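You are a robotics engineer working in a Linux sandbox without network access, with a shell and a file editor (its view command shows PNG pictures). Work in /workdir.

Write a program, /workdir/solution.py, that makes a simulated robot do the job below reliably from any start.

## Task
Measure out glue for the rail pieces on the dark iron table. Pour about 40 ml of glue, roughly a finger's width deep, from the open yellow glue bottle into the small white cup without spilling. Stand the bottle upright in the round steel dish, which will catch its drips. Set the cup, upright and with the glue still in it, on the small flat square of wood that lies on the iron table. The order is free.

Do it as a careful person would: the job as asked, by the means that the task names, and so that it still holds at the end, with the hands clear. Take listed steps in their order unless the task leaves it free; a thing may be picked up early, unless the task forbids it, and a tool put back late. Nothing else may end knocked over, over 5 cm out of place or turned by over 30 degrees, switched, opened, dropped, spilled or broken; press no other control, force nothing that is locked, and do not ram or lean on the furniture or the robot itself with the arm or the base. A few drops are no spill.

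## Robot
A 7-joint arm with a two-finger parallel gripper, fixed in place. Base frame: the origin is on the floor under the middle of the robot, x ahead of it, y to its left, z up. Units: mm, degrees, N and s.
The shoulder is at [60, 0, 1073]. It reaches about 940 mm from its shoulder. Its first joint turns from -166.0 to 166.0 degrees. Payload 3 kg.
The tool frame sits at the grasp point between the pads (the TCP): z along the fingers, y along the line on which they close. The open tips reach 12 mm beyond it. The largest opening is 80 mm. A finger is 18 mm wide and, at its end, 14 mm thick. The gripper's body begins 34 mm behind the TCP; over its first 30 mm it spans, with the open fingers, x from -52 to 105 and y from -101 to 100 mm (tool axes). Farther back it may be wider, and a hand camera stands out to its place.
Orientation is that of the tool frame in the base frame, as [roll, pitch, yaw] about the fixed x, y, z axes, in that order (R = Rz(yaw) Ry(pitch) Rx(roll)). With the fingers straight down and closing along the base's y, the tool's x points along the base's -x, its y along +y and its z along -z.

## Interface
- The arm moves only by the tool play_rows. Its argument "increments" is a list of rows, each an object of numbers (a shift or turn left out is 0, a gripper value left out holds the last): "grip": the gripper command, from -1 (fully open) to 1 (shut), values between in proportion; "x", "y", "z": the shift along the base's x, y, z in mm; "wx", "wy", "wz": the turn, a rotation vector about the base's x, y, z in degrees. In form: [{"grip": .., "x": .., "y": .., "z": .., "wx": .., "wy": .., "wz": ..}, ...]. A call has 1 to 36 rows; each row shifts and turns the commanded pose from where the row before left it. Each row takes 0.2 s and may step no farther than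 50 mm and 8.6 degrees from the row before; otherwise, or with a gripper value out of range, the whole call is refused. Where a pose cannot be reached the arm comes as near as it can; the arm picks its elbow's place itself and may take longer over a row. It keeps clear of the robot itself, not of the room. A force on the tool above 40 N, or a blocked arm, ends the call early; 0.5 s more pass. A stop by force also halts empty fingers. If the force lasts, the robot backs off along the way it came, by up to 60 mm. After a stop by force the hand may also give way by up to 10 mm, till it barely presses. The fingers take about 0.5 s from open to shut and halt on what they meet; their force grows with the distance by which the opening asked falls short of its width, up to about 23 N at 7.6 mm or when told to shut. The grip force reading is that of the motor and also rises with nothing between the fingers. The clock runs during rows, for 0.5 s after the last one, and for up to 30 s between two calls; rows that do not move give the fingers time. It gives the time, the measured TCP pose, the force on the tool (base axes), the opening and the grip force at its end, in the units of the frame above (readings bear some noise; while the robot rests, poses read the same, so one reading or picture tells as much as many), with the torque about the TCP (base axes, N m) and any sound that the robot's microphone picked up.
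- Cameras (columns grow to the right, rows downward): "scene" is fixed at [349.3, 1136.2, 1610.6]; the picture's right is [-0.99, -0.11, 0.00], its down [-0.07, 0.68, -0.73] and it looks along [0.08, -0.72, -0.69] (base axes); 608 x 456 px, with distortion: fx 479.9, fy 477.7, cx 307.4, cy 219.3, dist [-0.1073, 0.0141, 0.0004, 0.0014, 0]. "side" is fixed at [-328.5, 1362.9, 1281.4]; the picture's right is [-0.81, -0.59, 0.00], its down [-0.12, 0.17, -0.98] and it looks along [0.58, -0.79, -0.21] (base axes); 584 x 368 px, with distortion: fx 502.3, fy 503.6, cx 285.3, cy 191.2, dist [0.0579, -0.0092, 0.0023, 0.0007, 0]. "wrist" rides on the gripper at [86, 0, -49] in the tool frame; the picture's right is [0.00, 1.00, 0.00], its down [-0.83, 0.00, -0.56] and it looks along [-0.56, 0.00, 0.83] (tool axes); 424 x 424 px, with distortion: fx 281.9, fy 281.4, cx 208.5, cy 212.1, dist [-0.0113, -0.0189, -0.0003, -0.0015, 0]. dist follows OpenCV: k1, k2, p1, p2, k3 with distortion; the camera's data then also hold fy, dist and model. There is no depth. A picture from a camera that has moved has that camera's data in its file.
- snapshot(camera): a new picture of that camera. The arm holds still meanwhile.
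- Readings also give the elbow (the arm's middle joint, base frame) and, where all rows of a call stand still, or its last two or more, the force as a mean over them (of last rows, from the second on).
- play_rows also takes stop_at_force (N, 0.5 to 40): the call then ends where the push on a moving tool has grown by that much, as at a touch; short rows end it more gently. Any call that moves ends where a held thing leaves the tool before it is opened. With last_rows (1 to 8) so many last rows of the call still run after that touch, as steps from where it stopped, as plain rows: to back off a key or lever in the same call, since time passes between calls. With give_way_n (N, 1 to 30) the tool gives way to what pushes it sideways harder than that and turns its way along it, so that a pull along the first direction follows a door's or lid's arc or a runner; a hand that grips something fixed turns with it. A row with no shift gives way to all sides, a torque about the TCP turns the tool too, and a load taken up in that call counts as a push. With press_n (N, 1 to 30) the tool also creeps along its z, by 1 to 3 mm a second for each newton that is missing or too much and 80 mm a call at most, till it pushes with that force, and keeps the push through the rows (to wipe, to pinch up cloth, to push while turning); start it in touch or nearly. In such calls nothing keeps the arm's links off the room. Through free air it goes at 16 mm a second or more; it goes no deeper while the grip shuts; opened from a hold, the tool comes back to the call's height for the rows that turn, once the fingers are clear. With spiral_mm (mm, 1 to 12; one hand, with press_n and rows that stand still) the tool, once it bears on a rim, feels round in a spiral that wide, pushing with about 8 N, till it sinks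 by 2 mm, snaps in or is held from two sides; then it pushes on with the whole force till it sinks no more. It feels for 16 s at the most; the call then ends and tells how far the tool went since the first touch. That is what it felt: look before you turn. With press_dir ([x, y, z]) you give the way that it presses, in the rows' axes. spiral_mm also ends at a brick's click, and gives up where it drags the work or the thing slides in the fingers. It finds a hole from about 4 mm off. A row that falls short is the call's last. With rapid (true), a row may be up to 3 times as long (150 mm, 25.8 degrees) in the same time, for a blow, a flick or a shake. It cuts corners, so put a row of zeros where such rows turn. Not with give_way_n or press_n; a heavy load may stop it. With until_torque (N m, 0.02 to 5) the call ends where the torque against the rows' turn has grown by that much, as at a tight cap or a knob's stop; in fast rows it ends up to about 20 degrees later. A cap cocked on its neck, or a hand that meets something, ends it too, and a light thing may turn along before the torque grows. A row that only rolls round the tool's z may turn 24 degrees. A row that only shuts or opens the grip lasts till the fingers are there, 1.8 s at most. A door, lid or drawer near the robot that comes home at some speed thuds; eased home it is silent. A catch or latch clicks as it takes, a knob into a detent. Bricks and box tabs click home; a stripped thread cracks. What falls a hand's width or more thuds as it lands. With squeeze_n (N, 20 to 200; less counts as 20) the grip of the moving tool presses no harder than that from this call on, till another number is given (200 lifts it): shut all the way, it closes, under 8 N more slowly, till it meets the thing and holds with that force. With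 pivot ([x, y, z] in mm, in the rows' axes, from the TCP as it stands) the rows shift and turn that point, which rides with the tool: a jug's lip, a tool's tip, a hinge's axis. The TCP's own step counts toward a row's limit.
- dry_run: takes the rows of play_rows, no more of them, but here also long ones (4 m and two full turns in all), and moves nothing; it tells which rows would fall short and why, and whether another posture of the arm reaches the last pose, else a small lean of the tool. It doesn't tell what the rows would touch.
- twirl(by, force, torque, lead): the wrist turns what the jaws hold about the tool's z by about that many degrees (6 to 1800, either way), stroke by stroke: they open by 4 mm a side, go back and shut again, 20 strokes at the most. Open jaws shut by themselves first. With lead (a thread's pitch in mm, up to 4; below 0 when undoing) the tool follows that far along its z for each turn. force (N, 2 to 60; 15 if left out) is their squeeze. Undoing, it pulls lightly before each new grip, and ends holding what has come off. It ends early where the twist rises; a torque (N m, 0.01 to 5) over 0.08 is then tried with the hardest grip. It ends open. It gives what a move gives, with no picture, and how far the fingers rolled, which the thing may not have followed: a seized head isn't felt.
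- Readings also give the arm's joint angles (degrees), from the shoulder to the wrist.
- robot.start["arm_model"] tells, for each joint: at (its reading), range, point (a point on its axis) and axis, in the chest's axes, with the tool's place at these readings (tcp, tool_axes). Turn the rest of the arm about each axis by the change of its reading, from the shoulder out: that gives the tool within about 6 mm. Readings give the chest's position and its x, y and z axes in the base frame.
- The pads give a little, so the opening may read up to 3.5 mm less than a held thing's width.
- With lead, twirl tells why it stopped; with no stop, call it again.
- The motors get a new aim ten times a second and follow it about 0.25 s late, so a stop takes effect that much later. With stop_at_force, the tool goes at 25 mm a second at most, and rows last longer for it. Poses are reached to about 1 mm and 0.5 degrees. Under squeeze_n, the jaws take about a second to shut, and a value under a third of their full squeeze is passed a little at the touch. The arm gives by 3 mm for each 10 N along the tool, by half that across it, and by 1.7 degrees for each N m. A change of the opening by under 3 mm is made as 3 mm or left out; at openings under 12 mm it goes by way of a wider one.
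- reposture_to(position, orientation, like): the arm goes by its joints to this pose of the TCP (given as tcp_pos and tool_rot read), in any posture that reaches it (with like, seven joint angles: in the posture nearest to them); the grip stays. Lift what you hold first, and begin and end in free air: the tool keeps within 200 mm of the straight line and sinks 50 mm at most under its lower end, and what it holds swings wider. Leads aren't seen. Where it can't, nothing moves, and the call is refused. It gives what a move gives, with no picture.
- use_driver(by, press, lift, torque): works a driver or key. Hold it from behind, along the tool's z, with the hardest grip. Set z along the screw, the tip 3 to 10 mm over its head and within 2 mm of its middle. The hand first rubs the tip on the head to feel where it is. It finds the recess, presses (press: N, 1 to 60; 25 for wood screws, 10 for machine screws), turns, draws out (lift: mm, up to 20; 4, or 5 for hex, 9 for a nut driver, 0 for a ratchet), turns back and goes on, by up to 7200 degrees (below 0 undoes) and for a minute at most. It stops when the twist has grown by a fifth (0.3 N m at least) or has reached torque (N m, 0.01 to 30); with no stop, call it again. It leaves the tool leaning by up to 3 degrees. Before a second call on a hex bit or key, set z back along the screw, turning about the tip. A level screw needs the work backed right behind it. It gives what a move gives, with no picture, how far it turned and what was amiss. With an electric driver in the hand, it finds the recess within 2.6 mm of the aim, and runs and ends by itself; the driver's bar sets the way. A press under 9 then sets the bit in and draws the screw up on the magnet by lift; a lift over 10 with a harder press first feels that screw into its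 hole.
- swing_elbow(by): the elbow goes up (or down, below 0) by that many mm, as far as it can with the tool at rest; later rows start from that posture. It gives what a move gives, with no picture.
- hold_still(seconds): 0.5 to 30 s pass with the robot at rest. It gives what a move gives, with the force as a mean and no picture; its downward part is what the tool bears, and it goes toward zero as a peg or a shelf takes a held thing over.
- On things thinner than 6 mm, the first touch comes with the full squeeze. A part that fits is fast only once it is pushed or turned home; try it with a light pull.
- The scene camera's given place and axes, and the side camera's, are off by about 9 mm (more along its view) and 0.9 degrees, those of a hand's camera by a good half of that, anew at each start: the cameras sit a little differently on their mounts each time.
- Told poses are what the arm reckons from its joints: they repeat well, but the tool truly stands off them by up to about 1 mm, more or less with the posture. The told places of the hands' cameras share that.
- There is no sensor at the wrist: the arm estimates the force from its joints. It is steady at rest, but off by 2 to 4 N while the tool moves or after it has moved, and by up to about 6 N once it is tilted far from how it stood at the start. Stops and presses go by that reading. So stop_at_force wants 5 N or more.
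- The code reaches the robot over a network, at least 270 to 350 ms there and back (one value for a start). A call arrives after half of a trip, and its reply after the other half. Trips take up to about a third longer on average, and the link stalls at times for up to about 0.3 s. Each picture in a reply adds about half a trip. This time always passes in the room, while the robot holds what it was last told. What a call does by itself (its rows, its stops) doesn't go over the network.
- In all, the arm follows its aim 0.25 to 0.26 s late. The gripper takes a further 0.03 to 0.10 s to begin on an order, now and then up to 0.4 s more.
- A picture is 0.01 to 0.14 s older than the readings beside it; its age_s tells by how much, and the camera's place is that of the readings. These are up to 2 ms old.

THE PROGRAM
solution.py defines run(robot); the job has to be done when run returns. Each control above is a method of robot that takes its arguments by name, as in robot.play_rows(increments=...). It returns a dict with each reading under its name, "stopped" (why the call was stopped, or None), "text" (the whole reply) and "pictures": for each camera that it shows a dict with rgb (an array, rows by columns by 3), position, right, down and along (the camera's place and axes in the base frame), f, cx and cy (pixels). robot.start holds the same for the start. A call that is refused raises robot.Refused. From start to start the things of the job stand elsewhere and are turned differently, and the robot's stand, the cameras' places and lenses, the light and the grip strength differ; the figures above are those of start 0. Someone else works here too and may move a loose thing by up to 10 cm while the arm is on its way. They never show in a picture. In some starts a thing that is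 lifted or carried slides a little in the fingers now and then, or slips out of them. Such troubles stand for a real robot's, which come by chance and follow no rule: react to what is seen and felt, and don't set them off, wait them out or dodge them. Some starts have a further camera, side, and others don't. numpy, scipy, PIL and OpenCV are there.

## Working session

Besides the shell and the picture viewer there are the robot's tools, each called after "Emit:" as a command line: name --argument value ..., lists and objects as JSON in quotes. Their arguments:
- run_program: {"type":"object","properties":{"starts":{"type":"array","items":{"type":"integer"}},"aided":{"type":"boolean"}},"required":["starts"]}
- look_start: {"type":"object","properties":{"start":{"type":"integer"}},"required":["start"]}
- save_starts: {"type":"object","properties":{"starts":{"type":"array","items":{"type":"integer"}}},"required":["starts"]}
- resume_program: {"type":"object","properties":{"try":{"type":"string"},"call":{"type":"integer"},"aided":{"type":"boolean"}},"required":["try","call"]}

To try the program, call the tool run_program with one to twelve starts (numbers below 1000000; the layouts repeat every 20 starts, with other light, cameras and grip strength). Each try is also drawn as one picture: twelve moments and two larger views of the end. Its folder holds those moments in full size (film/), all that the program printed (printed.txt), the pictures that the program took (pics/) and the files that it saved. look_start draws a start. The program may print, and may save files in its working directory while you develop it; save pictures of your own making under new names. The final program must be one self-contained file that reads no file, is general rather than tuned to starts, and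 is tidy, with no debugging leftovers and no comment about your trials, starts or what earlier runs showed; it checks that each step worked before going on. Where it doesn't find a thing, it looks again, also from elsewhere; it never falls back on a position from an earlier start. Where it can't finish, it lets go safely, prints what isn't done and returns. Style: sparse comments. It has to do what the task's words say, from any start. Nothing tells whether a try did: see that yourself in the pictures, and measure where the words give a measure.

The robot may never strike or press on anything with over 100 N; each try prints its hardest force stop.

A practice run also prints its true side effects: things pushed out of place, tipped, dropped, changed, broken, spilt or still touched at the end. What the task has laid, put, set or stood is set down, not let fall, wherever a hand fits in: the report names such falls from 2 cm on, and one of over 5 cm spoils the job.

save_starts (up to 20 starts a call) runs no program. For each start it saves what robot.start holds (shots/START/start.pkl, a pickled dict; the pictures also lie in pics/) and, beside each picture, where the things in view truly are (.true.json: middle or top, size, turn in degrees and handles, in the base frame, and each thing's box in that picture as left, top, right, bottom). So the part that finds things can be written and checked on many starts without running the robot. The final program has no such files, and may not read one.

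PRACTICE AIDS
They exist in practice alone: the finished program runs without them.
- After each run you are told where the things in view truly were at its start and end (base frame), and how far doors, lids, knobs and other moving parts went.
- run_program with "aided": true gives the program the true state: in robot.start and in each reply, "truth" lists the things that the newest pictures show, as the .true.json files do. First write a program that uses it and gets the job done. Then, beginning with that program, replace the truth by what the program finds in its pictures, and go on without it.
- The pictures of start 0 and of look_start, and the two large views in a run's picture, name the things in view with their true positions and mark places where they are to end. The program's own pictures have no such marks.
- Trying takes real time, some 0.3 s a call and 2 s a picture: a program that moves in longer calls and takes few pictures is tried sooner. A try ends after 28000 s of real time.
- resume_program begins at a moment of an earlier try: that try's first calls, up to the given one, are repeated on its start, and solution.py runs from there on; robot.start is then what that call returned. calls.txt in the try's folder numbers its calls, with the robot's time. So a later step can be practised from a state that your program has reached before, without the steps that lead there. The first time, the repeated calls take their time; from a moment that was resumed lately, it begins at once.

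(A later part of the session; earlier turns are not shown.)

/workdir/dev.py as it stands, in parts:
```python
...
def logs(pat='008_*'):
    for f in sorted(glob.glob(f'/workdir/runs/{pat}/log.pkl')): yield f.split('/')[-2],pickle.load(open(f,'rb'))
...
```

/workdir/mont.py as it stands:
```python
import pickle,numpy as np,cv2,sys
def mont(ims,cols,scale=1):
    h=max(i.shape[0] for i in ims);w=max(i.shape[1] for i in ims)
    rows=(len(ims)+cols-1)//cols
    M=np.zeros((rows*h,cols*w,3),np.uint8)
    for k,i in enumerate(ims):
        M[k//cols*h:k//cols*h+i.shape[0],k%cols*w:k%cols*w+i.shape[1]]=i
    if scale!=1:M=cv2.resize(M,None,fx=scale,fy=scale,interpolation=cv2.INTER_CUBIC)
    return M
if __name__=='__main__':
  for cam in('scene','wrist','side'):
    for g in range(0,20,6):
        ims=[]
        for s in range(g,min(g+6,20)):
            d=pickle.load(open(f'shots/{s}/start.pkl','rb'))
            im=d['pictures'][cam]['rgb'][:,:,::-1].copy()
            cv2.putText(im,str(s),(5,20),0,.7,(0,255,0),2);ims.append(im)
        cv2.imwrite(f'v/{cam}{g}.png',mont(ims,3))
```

```bash
cd /workdir; cat src/c_plan.py src/d_move.py src/e_grasp.py src/f_eyes.py
```

```text
class Hold:
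    """How an upright thing sits in the hand: its foot and its axes in the tool frame."""

    def __init__(self, pose, foot, balls):
        tool = axes_of(pose)
        self.foot = (np.asarray(foot) - pose[:3]) @ tool
        self.axes = tool.T @ yaw_matrix(pose[3])
        self.lean, self.pitch, self.shape = pose[4], pose[5], balls

    @property
    def balls(self):
        return carried(self.shape, self.foot, self.axes)

    def point(self, point):
        return self.foot + self.axes @ point

    def pose_for(self, place, heading, tilt=0.0, point=(0, 0, 0)):
        """The tool pose that brings a point of the thing to a place, tipped forward by tilt."""
        heading, tilt = np.broadcast_arrays(np.asarray(heading, float), np.asarray(tilt, float))
        pose = np.stack([0 * tilt] * 3 + [heading, self.lean + 0 * tilt, self.pitch + tilt], -1)
        pose[..., :3] = place - axes_of(pose) @ self.point(point)
        return pose


def crowding(gap, wanted):
    """The cost of passing something closely; infinite for a touch."""
    return np.where(gap < 2, np.inf, 3 * np.maximum(0, 1 - gap / wanted) ** 2)


class Planner:
    """Chooses among many ways to do a move the one that is clearest of things and of joint limits."""

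    LEVELS = (0, 25, 40, 60, 85, 115, 150, 190, 250)

    def __init__(self, arm, room):
        self.arm, self.room = arm, room

    def hand_cost(self, paths, balls, cylinders, wanted=25, table=True):
        gap = self.room.clearance(carried(balls, paths[..., :3], axes_of(paths)), cylinders, table)
        return crowding(gap.min(-1), wanted)

    def arm_cost(self, q, paths, cylinders):
        postures, miss = self.arm.follow(q, paths)
        gap = self.room.clearance(self.arm.balls(postures), cylinders).min(-1)
        cost = crowding(gap - 5, 35) + self.arm.strain(postures).max(-1)
        return np.where(miss > 4, np.inf, cost), postures

    def lift_off(self, pose, opening, cylinders, hold):
        """A pose just above this one, a little away from whatever stands closest."""
        options = np.tile(raised(pose, 12), (9, 1))
        options[1:, :3] += 6 * unit(np.arange(0, 360, 45.0))
        balls = carried(np.r_[hand_balls(opening), hold.balls], options[:, :3], axes_of(options))
        return options[np.minimum(self.room.clearance(balls, cylinders, table=False), 8).argmax()]

    def routes(self, start, q, goals, opening, cylinders, hold=None, over=()):
        """For each goal the cost, the corners and the last posture of the best way up, across and down.

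        The cylinders in over may be touched at the way's two ends by a held thing.
        """
        ends = np.repeat(goals[:, None], 2, 1)
        turn = wrap(goals[:, 3] - start[3])
        ends[:, 0, 3], ends[:, 1, 3] = start[3] + turn, start[3] + turn - np.copysign(360, turn)
        ends = ends.reshape(-1, 6)
        hand, things = hand_balls(opening), [*cylinders, *over]
        best, ways = np.full(len(ends), np.inf), np.zeros((len(ends), 5, 6))
        for level, detour in itertools.product(self.LEVELS, range(3)):
            cost = level / 150 + 0.15 * (detour > 0)
            todo = np.flatnonzero((best > cost) & (np.abs(ends[:, 3] - start[3]) < 260))
            if not len(todo):
                continue
            corners = np.stack(np.broadcast_arrays(start, start, start, ends[todo], ends[todo]), 1)
            corners[:, 1:4, 2] = np.maximum(corners[:, 1:4, 2], np.minimum(start[2], ends[todo, 2:3]) + level)
            corners[:, 2] = (corners[:, 1] + corners[:, 3]) / 2
            if detour:
                corners[:, 2] = corners[:, 2 * detour - 1] - np.r_[140 * unit(self.room.yaw), 0, 0, 0]
            paths = between(list(corners.swapaxes(0, 1)), (5, *[(11, 11), (7, 17), (17, 7)][detour], 5))
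            cost += self.hand_cost(paths, hand, things) + self.hand_cost(paths[:, 4:-5], hand, things) / 2
            if hold is not None:
                cost += self.hand_cost(paths, hold.balls, cylinders, 10, table=False)
                cost += self.hand_cost(paths[:, 4:-5], hold.balls, things, 22)
            better = cost < best[todo]
            best[todo[better]], ways[todo[better]] = cost[better], corners[better]
        last = np.zeros((len(ends), 7))
        good = np.flatnonzero(np.isfinite(best))
        if len(good):
            cost, postures = self.arm_cost(q, between(list(ways[good].swapaxes(0, 1)), (3, 16, 16, 3)), things)
            best[good] += cost + np.abs(ends[good, 3] - start[3]) / 400
            last[good] = postures[:, -1]
        pick = 2 * np.arange(len(goals)) + best.reshape(-1, 2).argmin(1)
        return best[pick], ways[pick], last[pick]

    def repostures(self, q, tops, ways, opening, cylinders):
        """For each approach the cost and the joint angles of the best posture to take up above it."""
        seeds = np.array([[-0.6 * side * elbow, 30, side * elbow, 100, side * roll, bend, side * 50]
                          for side in (-1, 1) for elbow in (-45, 0, 45) for roll, bend in ((120, 40), (20, 100))], float)
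        index = np.repeat(np.arange(len(ways)), len(seeds))
        seeds = np.tile(seeds, (len(ways), 1))
        seeds[:, 0] += bearing(ways[index, -1] - np.r_[self.arm.shoulder, 0, 0, 0])
        descents = np.linspace(ways[:, 0], tops, 7, axis=1)
        paths = np.concatenate([ways[:, ::-1], descents], 1)[index]
        cost, postures = self.arm_cost(self.arm.solve(seeds, paths[:, 0], 30)[0], paths, cylinders)
        cost += self.hand_cost(descents, hand_balls(opening), cylinders, 16)[index] / 3
        swings = np.linspace(q, postures[:, -1], 14, axis=1)
        balls = np.concatenate([carried(hand_balls(opening), *self.arm.forward(swings)[:2]), self.arm.balls(swings)], -2)
        cost += crowding(self.room.clearance(balls, cylinders).min(-1), 60) + norm(postures[:, -1] - q) / 800
        pick = cost.reshape(len(ways), -1).argmin(1) + np.searchsorted(index, np.arange(len(ways)))
        return cost[pick], postures[pick, -1]


class Mover:
    """Sends moves to the robot and keeps its latest readings."""

    def __init__(self, robot):
        self.robot = robot
        self.note(robot.start)
        self.aim = self.pose

    def note(self, reply):
        self.reply, self.width = reply, reply["width"]
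        self.q = np.array(reply["joint angles"], float)
        self.pose = pose_of(reply["tcp_pos"], Rotation.from_euler("xyz", reply["tool_rot"], degrees=True).as_matrix())
        self.time = reply["time_s"]
        if reply["stopped"]:
            self.aim = self.pose
        return reply

    def play(self, poses, opening=None, **options):
        """One row for each pose. Tells whether all rows ran."""
        for first in range(0, len(poses), 36):
            chunk = np.array([self.aim, *poses[first:first + 36]])
            turns = Rotation.from_matrix(axes_of(chunk))
            steps = np.c_[np.diff(chunk[:, :3], axis=0), (turns[1:] * turns[:-1].inv()).as_rotvec(degrees=True)]
            rows = [dict(zip(("x", "y", "z", "wx", "wy", "wz"), map(float, step))) for step in steps]
            if opening is not None:
                rows[0]["grip"] = 1 - opening / 40
            self.aim = chunk[-1]
            if self.note(self.robot.play_rows(increments=rows, **options))["stopped"]:
                return False
        return True

    def eased(self, corners, step, turn):
        """Poses through the corners, slowing down at each of them."""
        corners = np.array(corners, float).reshape(-1, 6)
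        corners[:, 3] += 360 * np.round((self.aim[3] - corners[0, 3]) / 360)
        if len(corners) > 3 and np.allclose(corners[2], (corners[1] + corners[3]) / 2):
            corners = np.delete(corners, 2, 0)
        poses = []
        for a, b in zip([self.aim, *corners], corners):
            length = max(norm(b[:3] - a[:3]) / step, np.abs(b[3:] - a[3:]).sum() / turn)
            if length > 0.15:
                count = int(np.ceil(length + 1.4))
                weights = np.minimum(1, 0.3 + 0.5 * np.minimum(np.arange(count), np.arange(count)[::-1]))
                weights = np.r_[weights, np.ones(max(0, int(np.ceil(length - weights.sum()))))]
                weights = np.r_[np.sort(weights)[::2], np.sort(weights)[1::2][::-1]]
                poses += [a + (b - a) * t for t in np.cumsum(weights) / weights.sum()]
        return poses or [corners[-1]]

    def go(self, corners, step=42.0, turn=7.5, **options):
        poses = self.eased(corners, step, turn)
        if not self.play(poses, **options):
            raise Trouble(f"a move was stopped: {self.reply['stopped']}")
        if norm(self.pose[:3] - poses[-1][:3]) > 10:
            raise Trouble("a move fell short")

    def set_opening(self, opening):
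        self.note(self.robot.play_rows(increments=[{"grip": 1 - opening / 40}]))

    def wait(self, seconds):
        self.note(self.robot.hold_still(seconds=seconds))

    def reposture(self, pose, like):
        rotation = Rotation.from_matrix(axes_of(pose)).as_euler("xyz", degrees=True)
        self.note(self.robot.reposture_to(position=pose[:3].tolist(), orientation=rotation.tolist(),
                                          like=like.tolist()))
        if not self.reply["stopped"]:
            self.aim = pose


GRIP_PITCH, GRIP_BACK, GRIP_HEIGHT = 14.0, 3.0, 100.0
CUP_OPENING, FULL_OPENING = 40.0, 80.0
LIP = np.array([NECK_R, 0, BOTTLE_H])
TILTS = np.arange(0.0, 96.0, 5.0)


def backed(poses, back, up=0.0):
    poses = raised(poses, up)
    poses[..., :3] -= back * axes_of(poses)[..., 2]
    return poses


def approaches(entries, poses):
    return np.linspace(entries, poses, 6, axis=1)


def out_of_cup(grips):
    return backed(grips, 40, 30)


def cup_grips(cup):
    """Approaches that end pinching the cup's wall, one finger inside, and how little each is liked."""
    depth, taper = 11.0, np.degrees(np.arctan2(CUP_R - CUP_FOOT_R, CUP_H))
    radius = CUP_R - 2.5 - depth * np.tan(np.radians(taper))
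    grips = np.array([[*(cup + radius * unit(heading + 90 * side) + (CUP_H - depth) * UP),
                       heading, -side * 0.8 * taper, pitch]
                      for heading, side, pitch in grid(np.arange(0, 360, 10), (-1, 1), (85, 70, 55, 42))])
    return approaches(out_of_cup(grips), grips), (85 - grips[:, 5]) / 60


def bottle_grips(bottle, ahead):
    """Approaches that end with the palm at the bottle's side, where it keeps the bottle from swinging."""
    turn, higher, steep = grid(np.arange(-90, 91, 3), (0, 5, 10), (0, 1)).T
    grips = np.c_[bottle - GRIP_BACK * unit(ahead + turn) + (GRIP_HEIGHT + higher)[:, None] * UP,
                  ahead + turn, 0 * turn, GRIP_PITCH + 0 * turn]
    entries = np.where(steep[:, None], backed(grips, 65, 70), backed(grips, 80, 30))
    return approaches(entries, grips), higher / 10 + 0.3 * steep


def camera_poses(target, distances, headings, pitches):
    """Tool poses from which the wrist camera looks straight at a point."""
    distance, heading, pitch = grid(distances, headings, pitches).T
    poses = np.c_[np.zeros((len(pitch), 3)), heading, 0 * pitch, pitch]
    poses[:, :3] = target - np.einsum("nij,nj->ni", axes_of(poses), CAMERA_AT + distance[:, None] * CAMERA_ALONG)
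    return poses


def pour_arcs(room, hold, cup, headings, cylinders):
    """For each heading the tool poses at TILTS and the lip's heights, as low over the cup as is safe."""
    lips = cup + CUP_H * UP - np.interp(TILTS, (0, 45), (75, 6))[:, None] * unit(headings)[:, None]
    arcs = hold.pose_for(lips, headings[:, None], TILTS, LIP)
    balls = np.r_[hold.balls, hand_balls(2 * BOTTLE_R)]
    heights = np.full(arcs.shape[:2], 250.0)
    for height in range(244, 30, -6):
        trial = raised(arcs, height)
        gap = room.clearance(carried(balls, trial[..., :3], axes_of(trial)), cylinders)
        heights[(gap > np.interp(TILTS, (0, 30, 45, 60), (24, 36, 36, 17))) & (heights < height + 11)] = height
    heights = np.maximum.accumulate(heights[:, ::-1], 1)[:, ::-1]
    return raised(arcs, heights), heights


def on_arc(arc, tilts):
    return np.stack([np.interp(tilts, TILTS, column) for column in arc.T], -1)


class Thing(NamedTuple):
    outline: Callable
    profiles: tuple  # convex pieces, each as (radius, height) circles
    sure: float  # the rating from which it counts as found
    support: str = None
    balls: np.ndarray = None
    opening: float = 0.0
    widths: tuple = ()

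    @property
    def radius(self):
        return max(radius for radius, _ in self.profiles[0])

    @property
    def height(self):
        return self.profiles[-1][-1][1]

    def gripped(self, width):
        return self.widths[0] < width < self.widths[1]

    def solids(self, foot, axes=np.eye(3), margin=2.5):
        return [foot + np.concatenate([circle(radius + margin, height, 24) for radius, height in profile]) @ axes.T
                for profile in self.profiles]


THINGS = {
    "bottle": Thing(bottle_outline, (((BOTTLE_R, 0), (BOTTLE_R, SHOULDER_H), (NECK_R, NECK_H)),
                                     ((NECK_R, NECK_H), (NECK_R, BOTTLE_H))),
                    0.4, "dish", BOTTLE_BALLS, FULL_OPENING, (55, 68)),
    "cup": Thing(cup_outline, (((CUP_FOOT_R, 0), (CUP_R, CUP_H)),), 0.4, "wood", CUP_BALLS, CUP_OPENING, (1.5, 9)),
    "dish": Thing(dish_outline, (((DISH_R, 0), (DISH_R, DISH_H)),), 0.4),
    "wood": Thing(wood_outline, (((48.0, 0), (48.0, WOOD_H)),), 0.4),
    "jar": Thing(jar_outline, (((JAR_R, 0), (JAR_R, JAR_H)),), 0.4),
}
SEATS = {"wood": (WOOD_H, 40.0), "dish": (DISH_FLOOR, 36.0)}  # how high and how wide a support carries a thing


class Eyes:
    """Takes pictures and keeps track of where the things stand."""

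    def __init__(self, robot, move, arm):
        self.robot, self.move, self.arm = robot, move, arm
        self.room = self.mount = self.scene_mount = None
        self.at = {}
        pictures = robot.start["pictures"]
        self.first = [self.scene(pictures["scene"]), self.wrist(pictures["wrist"])]

    def hand(self):
        return carried(hand_balls(self.move.width), self.move.pose[:3], axes_of(self.move.pose))

    def wrist(self, picture=None):
        view = View(picture or self.robot.snapshot(camera="wrist")["pictures"]["wrist"])
        if self.mount is None:
            return view.without(ball_solids(self.hand()[-8:] + (0, 0, 0, 2)))
        return view.corrected(self.mount).without(ball_solids(self.hand()[-8:]))

    def scene(self, picture=None):
        view = View(picture or self.robot.snapshot(camera="scene")["pictures"]["scene"])
        if self.scene_mount is not None:
            view = view.corrected(self.scene_mount)
        return view.without(ball_solids(np.r_[self.hand(), self.arm.balls(self.move.q)]))

    def scene_middle(self):
        scene = self.first[0]
        return scene.position + scene.axes[:, 2] * (TABLE - scene.position[2]) / scene.axes[2, 2]

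    def find_room(self, views):
        self.room, score = find_room(self.first + views)
        return score > 0.25

    def cylinders(self, *left_out):
        if self.mount is None:
            return [(0, 0, 3000, TABLE + BOTTLE_H + 20)]
        return [(x, y, THINGS[name].radius + 1, z + THINGS[name].height)
                for name, (x, y, z) in self.at.items() if name not in left_out]

    def missing(self):
        return [name for name in ("bottle", "cup", "dish", "wood") if name not in self.at]

    def seat(self, support):
        return self.at[support] + SEATS[support][0] * UP

    def stands_on(self, name, support):
        if name not in self.at or support not in self.at:
            return False
        offset = self.at[name] - self.seat(support)
        return abs(offset[2]) < 5 and norm(offset) < {"wood": 12, "dish": 28}[support]

    def lose(self, name):
        self.at.pop(name, None)

    def guesses(self, name, places, held=None):
        """Ways for a thing to stand at those of these places on the table that have room for it."""
        thing, local = THINGS[name], self.room.to_table(places)
        places = places[(local[:, 0] > 0) & (local[:, 0] < 560) & (np.abs(local[:, 1]) > 80) & (local[:, 1] < 700)]
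        for other in set(self.at) - {name, held, thing.support}:
            if THINGS[other].support != name:
                places = places[norm(places[:, :2] - self.at[other][:2]) > 0.8 * thing.radius + 0.6 * THINGS[other].radius]
        if thing.support in self.at:
            height, reach = SEATS[thing.support]
            places = np.r_[places, places[norm(places - self.at[thing.support]) < reach] + height * UP]
        turns = np.arange(0, 180, 15) if name == "wood" else [0]
        return np.c_[np.repeat(places, len(turns), 0), np.tile(turns, len(places))]

    def search(self, name, views, places, held=None, blurs=(8, 4, 2)):
        guesses = self.guesses(name, places, held)
        if not len(guesses):
            return None, -1.0
        return search(THINGS[name].outline, views, guesses, (1, 1, 0, 1.5 * (name == "wood")), blurs)

    def uncovered(self, name, views):
        """The views less what stands on this thing."""
        over = [solid for other, thing in THINGS.items() if thing.support == name and other in self.at
                and self.at[other][2] > TABLE + 5 for solid in thing.solids(self.at[other])]
        return [view.without(over) for view in views] if over else views

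    def seek(self, views):
        """Searches the whole table for what is missing."""
        places = self.room.to_base(grid(np.arange(10, 560, 10), np.arange(-400, 690, 10), [TABLE]))
        for name in THINGS:
            if views and name not in self.at:
                guess, score = self.search(name, self.uncovered(name, views), places)
                if score > THINGS[name].sure:
                    self.at[name] = guess[:3]

    def study(self, views):
        self.mount = calibrate(views)
        views = [view.corrected(self.mount) for view in views]
        self.room = refine_room(self.room, views)[0]
        self.seek(views)
```

```bash
cd /workdir; cat src/g_job.py; cat dev.py z_log.py z_aided.py so.py t_seek.py
```

```text
class Job:
    SAFE_HEIGHT = 1210.0

    def __init__(self, robot):
        self.move, self.arm = Mover(robot), Arm(robot.start)
        self.eyes = Eyes(robot, self.move, self.arm)
        self.planner = self.held = self.hold = self.taken_from = None
        self.tilt, self.arc, self.poured = 0.0, None, 0.0

    def obstacles(self, *left_out):
        return self.eyes.cylinders(self.held, *left_out)

    def reach(self, ways, cost, opening, target=None, wanted=25):
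        """Takes the empty hand to the start of the best of these approaches and returns that approach."""
        move, planner, things = self.move, self.planner, self.obstacles()
        cost = cost + planner.hand_cost(ways, hand_balls(opening), self.obstacles(target), wanted)
        best = [i for i in np.argsort(cost)[:40] if np.isfinite(cost[i])]
        if not best:
            raise Blocked(f"there is no room for the hand at the {target}")
        ways, cost, wide = ways[best], cost[best], max(opening, move.width)
        direct, corners, q = planner.routes(move.pose, move.q, ways[:, 0], wide, things)
        direct += cost + planner.arm_cost(q, ways, things)[0]
        if direct.min() > cost.min() + 1:
            tops = ways[:, 0].copy()
            tops[:, 2] = np.maximum(tops[:, 2], self.SAFE_HEIGHT)
            rise = raised(move.pose, max(0, self.SAFE_HEIGHT - move.pose[2]))
            ways_up, way_up, q = planner.routes(move.pose, move.q, np.array([rise, backed(rise, 60)]), wide, things)
            other, postures = planner.repostures(q[ways_up.argmin()], tops, ways, wide, things)
            other += cost + ways_up.min() + 0.7
            if other.min() < direct.min():
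                i = other.argmin()
                move.go(way_up[ways_up.argmin()], opening=opening)
                move.reposture(tops[i], postures[i])
                move.go(ways[i, 0])
                return ways[i]
        if not np.isfinite(direct.min()):
            raise Blocked(f"there is no clear way to the {target or 'next viewpoint'}")
        move.go(corners[direct.argmin()], opening=opening)
        return ways[direct.argmin()]

    def view_from(self, poses, cost=0.0):
        """Goes to the best of these viewpoints, if any can be reached."""
        try:
            self.reach(poses[:, None], cost, FULL_OPENING, wanted=60)
        except Blocked:
            return False
        return True

    def view_table(self, stations):
        """Wrist pictures of the table, each station being a point on it and a heading, in its frame."""
        room, views = self.planner.room, []
        for x, y, heading in stations:
            poses = camera_poses(room.to_base([x, y, TABLE]), (450, 390), room.yaw + heading + np.array([0, -25, 25]),
                                 (68, 80))
            if self.view_from(poses, np.abs(poses[:, 3] - poses[0, 3]) / 80 + norm(poses - poses[0]) / 500):
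                views.append(self.eyes.wrist())
        return views

    def survey(self):
        move, eyes, views = self.move, self.eyes, []
        ahead = bearing(eyes.scene_middle() - self.arm.shoulder)
        side = np.sign(wrap(bearing(move.pose - np.r_[self.arm.shoulder, 0, 0, 0]) - ahead)) or 1
        for turn in side * np.array([22, -22, -60, 60]):
            move.go([*(self.arm.shoulder + 400 * unit(ahead + turn))[:2], 1290, 180 + ahead + 0.3 * turn, 0, 92])
            views.append(eyes.wrist())
            if len(views) > 1 and eyes.find_room(views):
                break
        else:
            raise Trouble("the iron table was not found")
        self.planner = Planner(self.arm, eyes.room)
        eyes.study(views + self.view_table(((270, 200, 135), (300, 150, 195), (300, 20, 250))))
        self.planner = Planner(self.arm, eyes.room)

    def locate(self):
        """Looks from further places for whatever is missing."""
        stations = ((150, 300, 180), (420, 120, 150), (420, -100, 220), (300, 450, 130), (150, 0, 240))
        for station in stations:
            if self.eyes.missing():
                self.eyes.seek(self.view_table([station]))
        if self.eyes.missing():
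            raise Trouble("could not find the " + " or the ".join(self.eyes.missing()))

    def settled(self, name):
        """Looks again and tells whether that thing, and all else, still stands where it was."""
        shifts = self.eyes.review(name, self.held, self.hold)
        if self.eyes.missing():
            raise Trouble("lost sight of the " + " and the ".join(self.eyes.missing()))
        return shifts.get(name, 0) < 6 and max(shifts.values(), default=0) < 15

    def take(self, name):
        move, at = self.move, self.eyes.at
        for _ in range(5):
            place = at[name]
            if name == "cup":
                way = self.reach(*cup_grips(place), CUP_OPENING, name)
            else:
                way = self.reach(*bottle_grips(place, bearing(place - self.arm.shoulder)), FULL_OPENING, name, 16)
            if self.settled(name):
                break
        else:
            raise Trouble(f"the {name} does not stay in one place")
        way[:, :3] += at[name] - place
        move.go(way[[0, -1]], 18)
        move.set_opening(0)
        if not THINGS[name].gripped(move.width):
            move.set_opening(THINGS[name].opening)
            move.go(way[0], 18)
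            raise Trouble(f"missed the {name}")
        self.held, self.hold, self.taken_from = name, Hold(move.pose, at[name], THINGS[name].balls), at[name]
        move.go(self.planner.lift_off(move.pose, move.width, self.obstacles(), self.hold), 12)
        self.check_hold()

    def check_hold(self):
        if not THINGS[self.held].gripped(self.move.width):
            raise Trouble(f"the {self.held} left the fingers")
        if self.held == "bottle":
            self.eyes.update_hold(self.hold)

    def carry(self, corners):
        self.move.go(corners[:2], 18, 5)
        self.move.go(corners[[1, 1, 2, 3, 4]], 25, 5.5)
        self.check_hold()

    def hover(self, place, support, headings):
        """Brings the held thing over a place, in a way that leaves room to set it down and withdraw."""
        move, planner, hold = self.move, self.planner, self.hold
        downs = hold.pose_for(place, headings)
        overs = raised(downs, 50)
        paths = np.concatenate([approaches(overs, downs), between([downs, *self.withdrawal(downs)], (1, 3))], 1)
        things = self.obstacles(support)
        cost, corners, q = planner.routes(move.pose, move.q, overs, move.width, things, hold,
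                                          self.eyes.cylinders(*set(THINGS) - {support}))
        cost += planner.hand_cost(paths, hand_balls(THINGS[self.held].opening), self.obstacles(), 16)
        cost += planner.arm_cost(q, paths, self.obstacles())[0]
        if not np.isfinite(cost.min()):
            raise Blocked(f"there is no clear way for the {self.held} to the {support or 'table'}")
        self.carry(corners[cost.argmin()])
        return headings[cost.argmin()]

    def withdrawal(self, poses):
        if self.held == "cup":
            return [(poses + out_of_cup(poses)) / 2, out_of_cup(poses)]
        return [backed(poses, 16), backed(poses, 28, 85)]

    def set_down(self, place, heading):
        """Lowers the held thing until it stands, and lets go."""
        move = self.move
        down = self.hold.pose_for(place, heading)
        move.go(raised(down, 50), 18, 4)
        move.go(raised(down, 32), 18)
        for force in (6, 9, 13):
            drops = np.arange(2, max(move.aim[2] - down[2] + 8, 3), 2)
            touched = not move.play([raised(move.aim, -drop) for drop in drops], stop_at_force=force)
            if not THINGS[self.held].gripped(move.width) or not touched or move.pose[2] < down[2] + 4:
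                break
        if move.pose[2] > down[2] + 17 or not touched and move.pose[2] < down[2] - 6:
            move.go(raised(down, 50), 18)
            raise Trouble(f"the {self.held} did not come to stand where it should")
        self.eyes.at[self.held] = place
        self.let_go()

    def let_go(self):
        self.move.set_opening(THINGS[self.held].opening)
        corners, self.held, self.hold = self.withdrawal(self.move.aim), None, None
        self.move.go(corners, 18)

    def put(self, name, support):
        if self.held != name:
            self.take(name)
        for _ in range(4):
            heading = self.hover(self.eyes.seat(support), support, self.move.pose[3] + np.arange(-180, 180, 12.0))
            if self.settled(support):
                return self.set_down(self.eyes.seat(support), heading)
        raise Trouble(f"the {support} does not stay in one place")

    def plan_pour(self):
        move, planner, things = self.move, self.planner, self.obstacles()
        arcs, heights = pour_arcs(planner.room, self.hold, self.eyes.at["cup"], np.arange(0, 360, 12.0), things)
        cost, corners, q = planner.routes(move.pose, move.q, arcs[:, 0], move.width, things, self.hold)
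        cost += planner.arm_cost(q, arcs, things)[0] + np.where(heights[:, -5] < 130, heights[:, -5] / 25, np.inf)
        if not np.isfinite(cost.min()):
            raise Blocked("there is no room to pour")
        return corners[cost.argmin()], arcs[cost.argmin()]

    def aim_pour(self):
        self.arc = pour_arcs(self.planner.room, self.hold, self.eyes.at["cup"], self.arc[:1, 3],
                             self.obstacles())[0][0]

    def tip_to(self, tilt, rate=4.0):
        """Tips the bottle along the arc, by about rate degrees a row."""
        count = int(max(abs(tilt - self.tilt) / rate, norm(on_arc(self.arc, self.tilt) - self.move.aim) / 6, 0.5) + 1)
        poses = on_arc(self.arc, np.linspace(self.tilt, tilt, count + 1))
        offset = self.move.aim - poses[0]
        offset[3] = wrap(offset[3])
        poses += offset * np.linspace(1, 0, count + 1)[:, None]
        done = self.move.play(poses[1:])
        self.tilt = tilt if done else self.move.pose[5] - self.hold.pitch
        if not done:
            raise Trouble(f"tipping was stopped: {self.move.reply['stopped']}")

    def gauge(self):
        """Measures the glue in the cup and keeps the bottle's lip aimed at the cup."""
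        lip = self.hold.point(LIP)
        volume, shift = self.eyes.gauge(self.hold)
        if shift > 3 or norm(self.hold.point(LIP) - lip) > 3:
            self.aim_pour()
        return volume

    def pour(self):
        if self.held != "bottle":
            self.take("bottle")
        for _ in range(4):
            corners, self.arc = self.plan_pour()
            self.carry(corners)
            if self.settled("cup"):
                break
        else:
            raise Trouble("the cup does not stay in one place")
        self.tip_to(DRY_TILT)
        self.poured = self.gauge()
        first = DRY_TILT
        for _ in range(4):
            if self.poured > WANTED_ML - 4:
                break
            self.tip_to(first, 3)
            first = self.trickle() - 4
            self.tip_to(DRY_TILT)
            self.move.wait(3)
            self.poured = self.gauge()
        self.tip_to(0)

    def trickle(self):
        """Tips the bottle further, slowly, until enough glue is on its way. Returns the last tilt."""
        log = [(self.move.time, self.poured)]
        for _ in range(90):
            volume = self.gauge()
            log.append((self.move.time, volume))
            times, volumes = np.array(log[-4:]).T
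            flow = max(0.0, np.polyfit(times, volumes, 1)[0]) if len(log) > 2 else 0.0
            if volume + AFTER_FLOW * flow >= WANTED_ML:
                return self.tilt
            step = 1.5 if volume < 1 else 0.7 * (flow < 1.6)
            if self.tilt + step > TILTS[-1] and flow < 0.2:
                break
            self.tip_to(min(self.tilt + step, TILTS[-1]))
        raise Trouble("no glue comes")

    def inspect(self, name, distance):
        """Looks at a thing from close by."""
        thing = THINGS[name]
        poses = camera_poses(self.eyes.at[name] + thing.height / 2 * UP, (distance, distance + 60),
                             self.move.pose[3] + np.arange(-90, 91, 30), (GRIP_PITCH + 22, 60))
        self.view_from(poses)
        self.settled(name)

    def undone(self):
        """What is still to do, in the order in which it is done."""
        eyes = self.eyes
        checks = (("the cup is not on the wood", self.held != "cup" and eyes.stands_on("cup", "wood")),
                  (f"the cup holds {self.poured:.0f} ml of glue", self.poured > WANTED_ML - 6),
                  ("the bottle is not in the dish", self.held != "bottle" and eyes.stands_on("bottle", "dish")))
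        return [text for text, done in checks if not done]

    def step(self):
        """Does the next part of the job. Tells whether all is done and has been seen to hold."""
        eyes = self.eyes
        self.locate()
        if self.held == "cup" or not eyes.stands_on("cup", "wood"):
            if self.held == "bottle":
                self.put("bottle", "dish")
            try:
                self.put("cup", "wood")
            except Blocked:
                if self.held or eyes.stands_on("bottle", "dish"):
                    raise
                self.put("bottle", "dish")
            else:
                self.settled("cup")
        elif self.poured <= WANTED_ML - 6:
            self.pour()
        elif self.held or not eyes.stands_on("bottle", "dish"):
            self.put("bottle", "dish")
        else:
            self.inspect("bottle", 300)
            self.inspect("cup", 210)
            self.poured = eyes.gauge()[0]
            return not self.undone()
        return False

    def recover(self, trouble):
        """Rights the bottle and, unless the next step can go on with what is held, frees the hand."""
        move = self.move
        if self.held and not THINGS[self.held].gripped(move.width):
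            self.tilt, dropped = 0.0, self.held
            self.let_go()
            self.eyes.lose(dropped)
        elif self.held:
            if self.tilt > 1:
                self.tip_to(0)
            if isinstance(trouble, Blocked) or self.eyes.missing():
                self.put_aside()
        else:
            move.go(backed(move.pose, 15, 10), 12)

    def put_aside(self):
        """Sets the held thing down where it came from, or the bottle in the dish."""
        if self.held == "bottle" and "dish" in self.eyes.at:
            try:
                return self.put("bottle", "dish")
            except Blocked:
                pass
        headings = self.move.pose[3] + np.arange(-180, 180, 4.0)
        self.set_down(self.taken_from, self.hover(self.taken_from, None, headings))

    def work(self):
        self.survey()
        troubles = 0
        for _ in range(30):
            try:
                if self.step():
                    return
            except Trouble as trouble:
                print(f"Trouble: {trouble}")
                troubles += 1
                if troubles > 8:
                    raise
                self.recover(trouble)
import pickle,glob,json,sys,os
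for f in sorted(glob.glob('/workdir/src/[a-y]*_*.py')):
    exec(compile(open(f).read(),f,'exec'))
from lib import mont
np.set_printoptions(precision=1,suppress=True,linewidth=160)
B,C,D,Wd='glue bottle','glue cup','steel parts dish','rail offcut'
def tr(e,n):
    for t in e[4]:
        if t['name']==n: return t
def poly(im,v,pts,col,s=1,closed=True):
    p=v.project(pts)
    if np.abs(p).max()<5000: cv2.polylines(im,[np.int32(((p+.5)*s-.5)*16)],closed,col,1,cv2.LINE_AA,4)
def big(v,s): return cv2.resize(v.rgb[:,:,::-1],None,fx=s,fy=s,interpolation=cv2.INTER_CUBIC).copy()
NM={'bottle':B,'cup':C,'dish':D,'wood':Wd}
def logs(pat='008_*'):
    for f in sorted(glob.glob(f'/workdir/runs/{pat}/log.pkl')): yield f.split('/')[-2],pickle.load(open(f,'rb'))
def posof(e): return pose_of(e[3]['tcp_pos'],Rotation.from_euler('xyz',e[3]['tool_rot'],degrees=True).as_matrix())
def tplace(e,n):
    t=e[5]['T'][NM[n]];z=t['foot_top_z'][0]
    return np.r_[t['centre'][:2],min((TABLE,TABLE+WOOD_H,TABLE+DISH_FLOOR),key=lambda a:abs(a-z))]
def thold(e):
    t=tr(e,B);p=posof(e);ax=Rotation.from_euler('ZY',[p[3],t['tilt'] if p[5]>35 else 0],degrees=True).as_matrix()
    return np.array(t['centre'])-84*ax[:,2],ax

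import pickle, contextlib, traceback
NM={'bottle':'glue bottle','cup':'glue cup','dish':'steel parts dish','wood':'rail offcut'}
class Spy:
    """logs every call"""
    def __init__(s,robot):
        s.r=robot;s.start=robot.start;s.Refused=robot.Refused;s.log=[];s.T={};s.job=None;s.last=robot.start;s.upd(robot.start)
    def upd(s,r):
        for t in r.get('truth',[]):
            n=t['name'];held=s.job and s.job.held and NM[s.job.held]
            if n in s.T and n!=held and n!=getattr(s,'was',None) and norm(np.array(t['centre'])-s.T[n]['centre'])>3: print('   MOVED',n,s.T[n]['centre'],t['centre'],t['tilt'],s.last['time_s'])
            s.T[n]=t
        s.was=s.job and s.job.held and NM[s.job.held]
    def __getattr__(s,n):
        def f(**k):
            r=getattr(s.r,n)(**k)
            if n=='snapshot':
                s.upd(r);j=s.job;c=k['camera']
                tag='/'.join([f.name for f in traceback.extract_stack() if f.name in TAGS][-3:])
                s.log.append((tag,c,r['pictures'][c],{k:v for k,v in s.last.items() if k not in('pictures','truth','arm_model')},r.get('truth',[]),
                    dict(at=dict(j.eyes.at),held=j.held,hold=j.hold and dict(vars(j.hold)),mount=j.eyes.mount,room=j.eyes.room and (j.eyes.room.origin,j.eyes.room.yaw),T=dict(s.T),tilt=j.tilt)))
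            else:
                s.last=r
                if r['stopped']: print('   stop',r['time_s'],r['stopped'][:60],r['tcp_pos'],r['width'],r['contact_force'])
            return r
        return f
TAGS='survey locate take put pour trickle inspect step carry settled check_hold gauge recover put_aside'.split()
def traced(job):
    for n in ('take','pour','put','hover','set_down','inspect','put_aside','trickle'):
        def w(f,n=n):
            def g(*a): print(job.move.time,n,*[x for x in a if isinstance(x,str)],job.move.pose,job.move.width,job.move.reply['grasp_force']);return f(*a)
            return g
        setattr(job,n,w(getattr(job,n)))

class TruthEyes(Eyes):
    def place(s,n):
        t=s.robot.T[NM[n]];z=t['foot_top_z'][0]
        return np.r_[t['centre'][:2],min((TABLE,TABLE+WOOD_H,TABLE+DISH_FLOOR),key=lambda a:abs(a-z))]
    def seek(s,views):
        for n in NM:
            if NM[n] in s.robot.T: s.at[n]=s.place(n)
        s.at['jar']=s.room.to_base([460,319,TABLE])
    def review(s,name,held,hold):
        s.robot.snapshot(camera='scene');s.wrist();o={}
        for n in NM:
            if n!=held: o[n]=norm(s.place(n)-s.at[n]);s.at[n]=s.place(n)
        return o
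    def update_hold(s,H,look=True):
        if look: s.wrist()
        M=s.move;t=s.robot.T[NM['bottle']];nom=M.pose[5]-H.pitch
        tilt=t['tilt'] if nom>20 else nom
        ax=Rotation.from_euler('ZY',[M.pose[3],tilt],degrees=True).as_matrix()
        H.axes=axes_of(M.pose).T@ax;H.foot=(np.array(t['centre'])-84*ax[:,2]-M.pose[:3])@axes_of(M.pose);H.pitch+=nom-tilt
        if look: print('   hold',H.foot,round(H.pitch,1),t['tilt'])
    def gauge(s,hold=None):
        v=s.wrist()
        if hold:
            old=hold.point(LIP);keep=dict(vars(hold));s.update_hold(hold,False)
            if norm(hold.point(LIP)-old)<2.5 and abs(hold.pitch-keep['pitch'])<2.5: vars(hold).update(keep)
            else: print('   hold',hold.foot,round(hold.pitch,1))
        c=s.place('cup');d=norm(c-s.at['cup']);s.at['cup']=c;g=fit_rim(v,c)
        vol=glue_volume(v,c if g is None else g)
        print(f'   {s.move.time} {s.robot.job.tilt:.1f} {vol:.1f}','NORIM' if g is None else '');return vol,d
def run(robot):
    global Eyes
    Eyes=TruthEyes;np.set_printoptions(precision=1,suppress=True,linewidth=150)
    with open('out.txt','w') as f,contextlib.redirect_stdout(f):
        spy=Spy(robot);job=spy.job=Job(spy);traced(job)
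        try: job.work();e=f'ok {job.poured:.0f}'
        except Exception as x: e='FAILED '+repr(x)[:100];print(traceback.format_exc())
    print(e);pickle.dump(spy.log,open('log.pkl','wb'))
import sys,re
out=[];run=[]
for l in open(sys.argv[1]+'/out.txt').read().split('\n')[:int(sys.argv[2]) if len(sys.argv)>2 else None]:
    m=re.match(r'   ([\d.]+) ([\d.-]+) ([\d.-]+) ?(\w*)$',l)
    if m: run.append(f'{float(m[2]):.0f}:{float(m[3]):.0f}{m[4][:1]}');continue
    if run: out.append('   '+' '.join(run));run=[]
    out.append(re.sub(r' +',' ',l)[:170])
print('\n'.join(out+[' '.join(run)]))
from dev import *
import time
class M: pass
def eyes_for(e):
    E=Eyes.__new__(Eyes);E.move=M();E.room=Room(*L[-1][5]['room']);E.mount=None;E.scene_mount=None;E.at={};return E
def setm(E,e): E.move.pose=posof(e);E.move.width=e[3]['width'];E.move.q=np.array(e[3]['joint angles'])
if __name__=='__main__':
  for n,L in logs(sys.argv[1]):
    E=eyes_for(L[0]);V=[]
    S=[e for e in L if e[0]=='survey']
    for e in S: setm(E,e);V.append(E.wrist(e[2]))
    t=time.time();E.mount=calibrate(V);V=[v.corrected(E.mount) for v in V];E.room=refine_room(E.room,V)[0]
    places=E.room.to_base(grid(np.arange(10,560,10),np.arange(-400,690,10),[TABLE]));o=[]
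    for k in THINGS:
        tp=tplace(S[-1],k) if k!='jar' else E.room.to_base([460,319,TABLE])
        g,sc=E.search(k,V,places);g2,s2=E.search(k,V,places[norm(places-tp)>45])
        if norm(g2[:2]-tp[:2])<15:s2=0
        E.at[k]=g[:3];o.append(f'{k} {g[:2]-tp[:2]} {sc:.2f}/{s2:.2f}')
    print(n[4:],len(V),*o,f'{time.time()-t:.0f}s')
```

```bash
cd /workdir; cat lib.py | head -45; ls runs shots | head -60; du -sh runs shots pics v; python -c "
from dev import *
for n,L in logs('008_start[467]'):
    S=[e for e in L if e[0]=='survey']
    print(n,len(L),len(S),[t['name'] for t in S[-1][4]])
    ims=[e[2]['rgb'][:,:,::-1] for e in S]
    cv2.imwrite(f'v/s_{n}.png',np.hstack(ims[-4:]))
a=[cv2.imread(f'v/s_008_start{i}.png') for i in (4,6,7)]
cv2.imwrite('v/a.png',np.vstack(a))
"
```

```text
import pickle,json,glob,numpy as np,cv2
from mont import mont
def load(s): return pickle.load(open(f'/workdir/shots/{s}/start.pkl','rb'))
def truth(s,cam='*'):
    T={}
    for f in glob.glob(f'/workdir/shots/{s}/pics/*{cam}.true.json'):
        for t in json.load(open(f))['things']: T[t['name']]=t
    return T
def crop(im,c,r,out=300):
    p=cv2.copyMakeBorder(im,r,r,r,r,cv2.BORDER_CONSTANT)
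    x,y=int(c[0]),int(c[1])
    return cv2.resize(p[y:y+2*r,x:x+2*r],(out,out),interpolation=cv2.INTER_CUBIC)
from scipy.spatial.transform import Rotation as Rot
from scipy.optimize import least_squares
np.set_printoptions(precision=2,suppress=True,linewidth=150)
class Cam:
    def __init__(s,p,corr=None):
        s.rgb=p.get('rgb');s.R=np.c_[p['right'],p['down'],p['along']].astype(float)
        u,_,v=np.linalg.svd(s.R);s.R=u@v
        s.c=np.array(p['position'],float)
        s.K=np.array([[p['f'],0,p['cx']],[0,p.get('fy',p['f']),p['cy']],[0,0,1.]]);s.d=np.array(p['dist'],float)
        if corr is not None:
            s.c=s.c+s.R@corr[:3];s.R=s.R@Rot.from_rotvec(corr[3:6],degrees=True).as_matrix()
    def proj(s,P):
        q=(np.asarray(P,float)-s.c)@s.R;z=np.maximum(q[...,2],1e-3);x=q[...,0]/z;y=q[...,1]/z;r=x*x+y*y
        k1,k2,p1,p2,k3=s.d;r=np.minimum(r,2.5);f=1+k1*r+k2*r*r
        return np.stack([s.K[0,0]*(x*f+2*p1*x*y+p2*(r+2*x*x))+s.K[0,2],s.K[1,1]*(y*f+p1*(r+2*y*y)+2*p2*x*y)+s.K[1,2]],-1)
    def norm(s,uv):
        n=cv2.undistortPoints(np.asarray(uv,float).reshape(-1,1,2),s.K,s.d).reshape(-1,2);return np.c_[n,np.ones(len(n))]
    def ray(s,uv): return s.norm(uv)@s.R.T
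    def onz(s,uv,z):
        d=s.ray(uv);return s.c+d*((z-s.c[2])/d[:,2])[:,None]
def ortho(cam,z,x0,x1,y0,y1,step=1):
    X,Y=np.meshgrid(np.arange(x1,x0,-step),np.arange(y1,y0,-step),indexing='ij')
    uv=cam.proj(np.stack([X,Y,np.full(X.shape,z)],-1)).astype(np.float32)
    return cv2.remap(cam.rgb,uv[...,0],uv[...,1],cv2.INTER_LINEAR)
def tri(cams,uvs):
    A=np.zeros((3,3));b=np.zeros(3)
    for c,uv in zip(cams,uvs):
        d=c.ray(uv)[0];d/=np.linalg.norm(d);M=np.eye(3)-np.outer(d,d);A+=M;b+=M@c.c
    P=np.linalg.solve(A,b);return P,[np.linalg.norm(c.proj(P)-uv) for c,uv in zip(cams,uvs)]
runs:
002_start14
003_start9
004_start9
005_start9
006_start9
007_start1
007_start12
007_start14
008_start0
008_start12
008_start2
008_start3
008_start4
008_start5
008_start6
008_start7

shots:
0
1
10
11
12
13
14
15
16
17
18
19
2
3
4
5
6
7
8
9
658M	runs
59M	shots
4.0K	pics
24M	v
008_start4 130 5 ['glue bottle', 'glue cup', 'steel parts dish', 'rail offcut', 'red nozzle cover', 'fence', 'nozzle cap', 'middle bar clamp pull pin', 'upper right bar clamp tail stop', 'middle bar clamp tail stop']
008_start6 130 5 ['glue bottle', 'glue cup', 'steel parts dish', 'rail offcut', 'red nozzle cover', 'fence', 'nozzle cap', 'middle bar clamp pull pin', 'upper right bar clamp tail stop']
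008_start7 130 5 ['glue bottle', 'glue cup', 'steel parts dish', 'rail offcut', 'red nozzle cover', 'fence', 'nozzle cap', 'middle bar clamp pull pin', 'upper right bar clamp tail stop']
```

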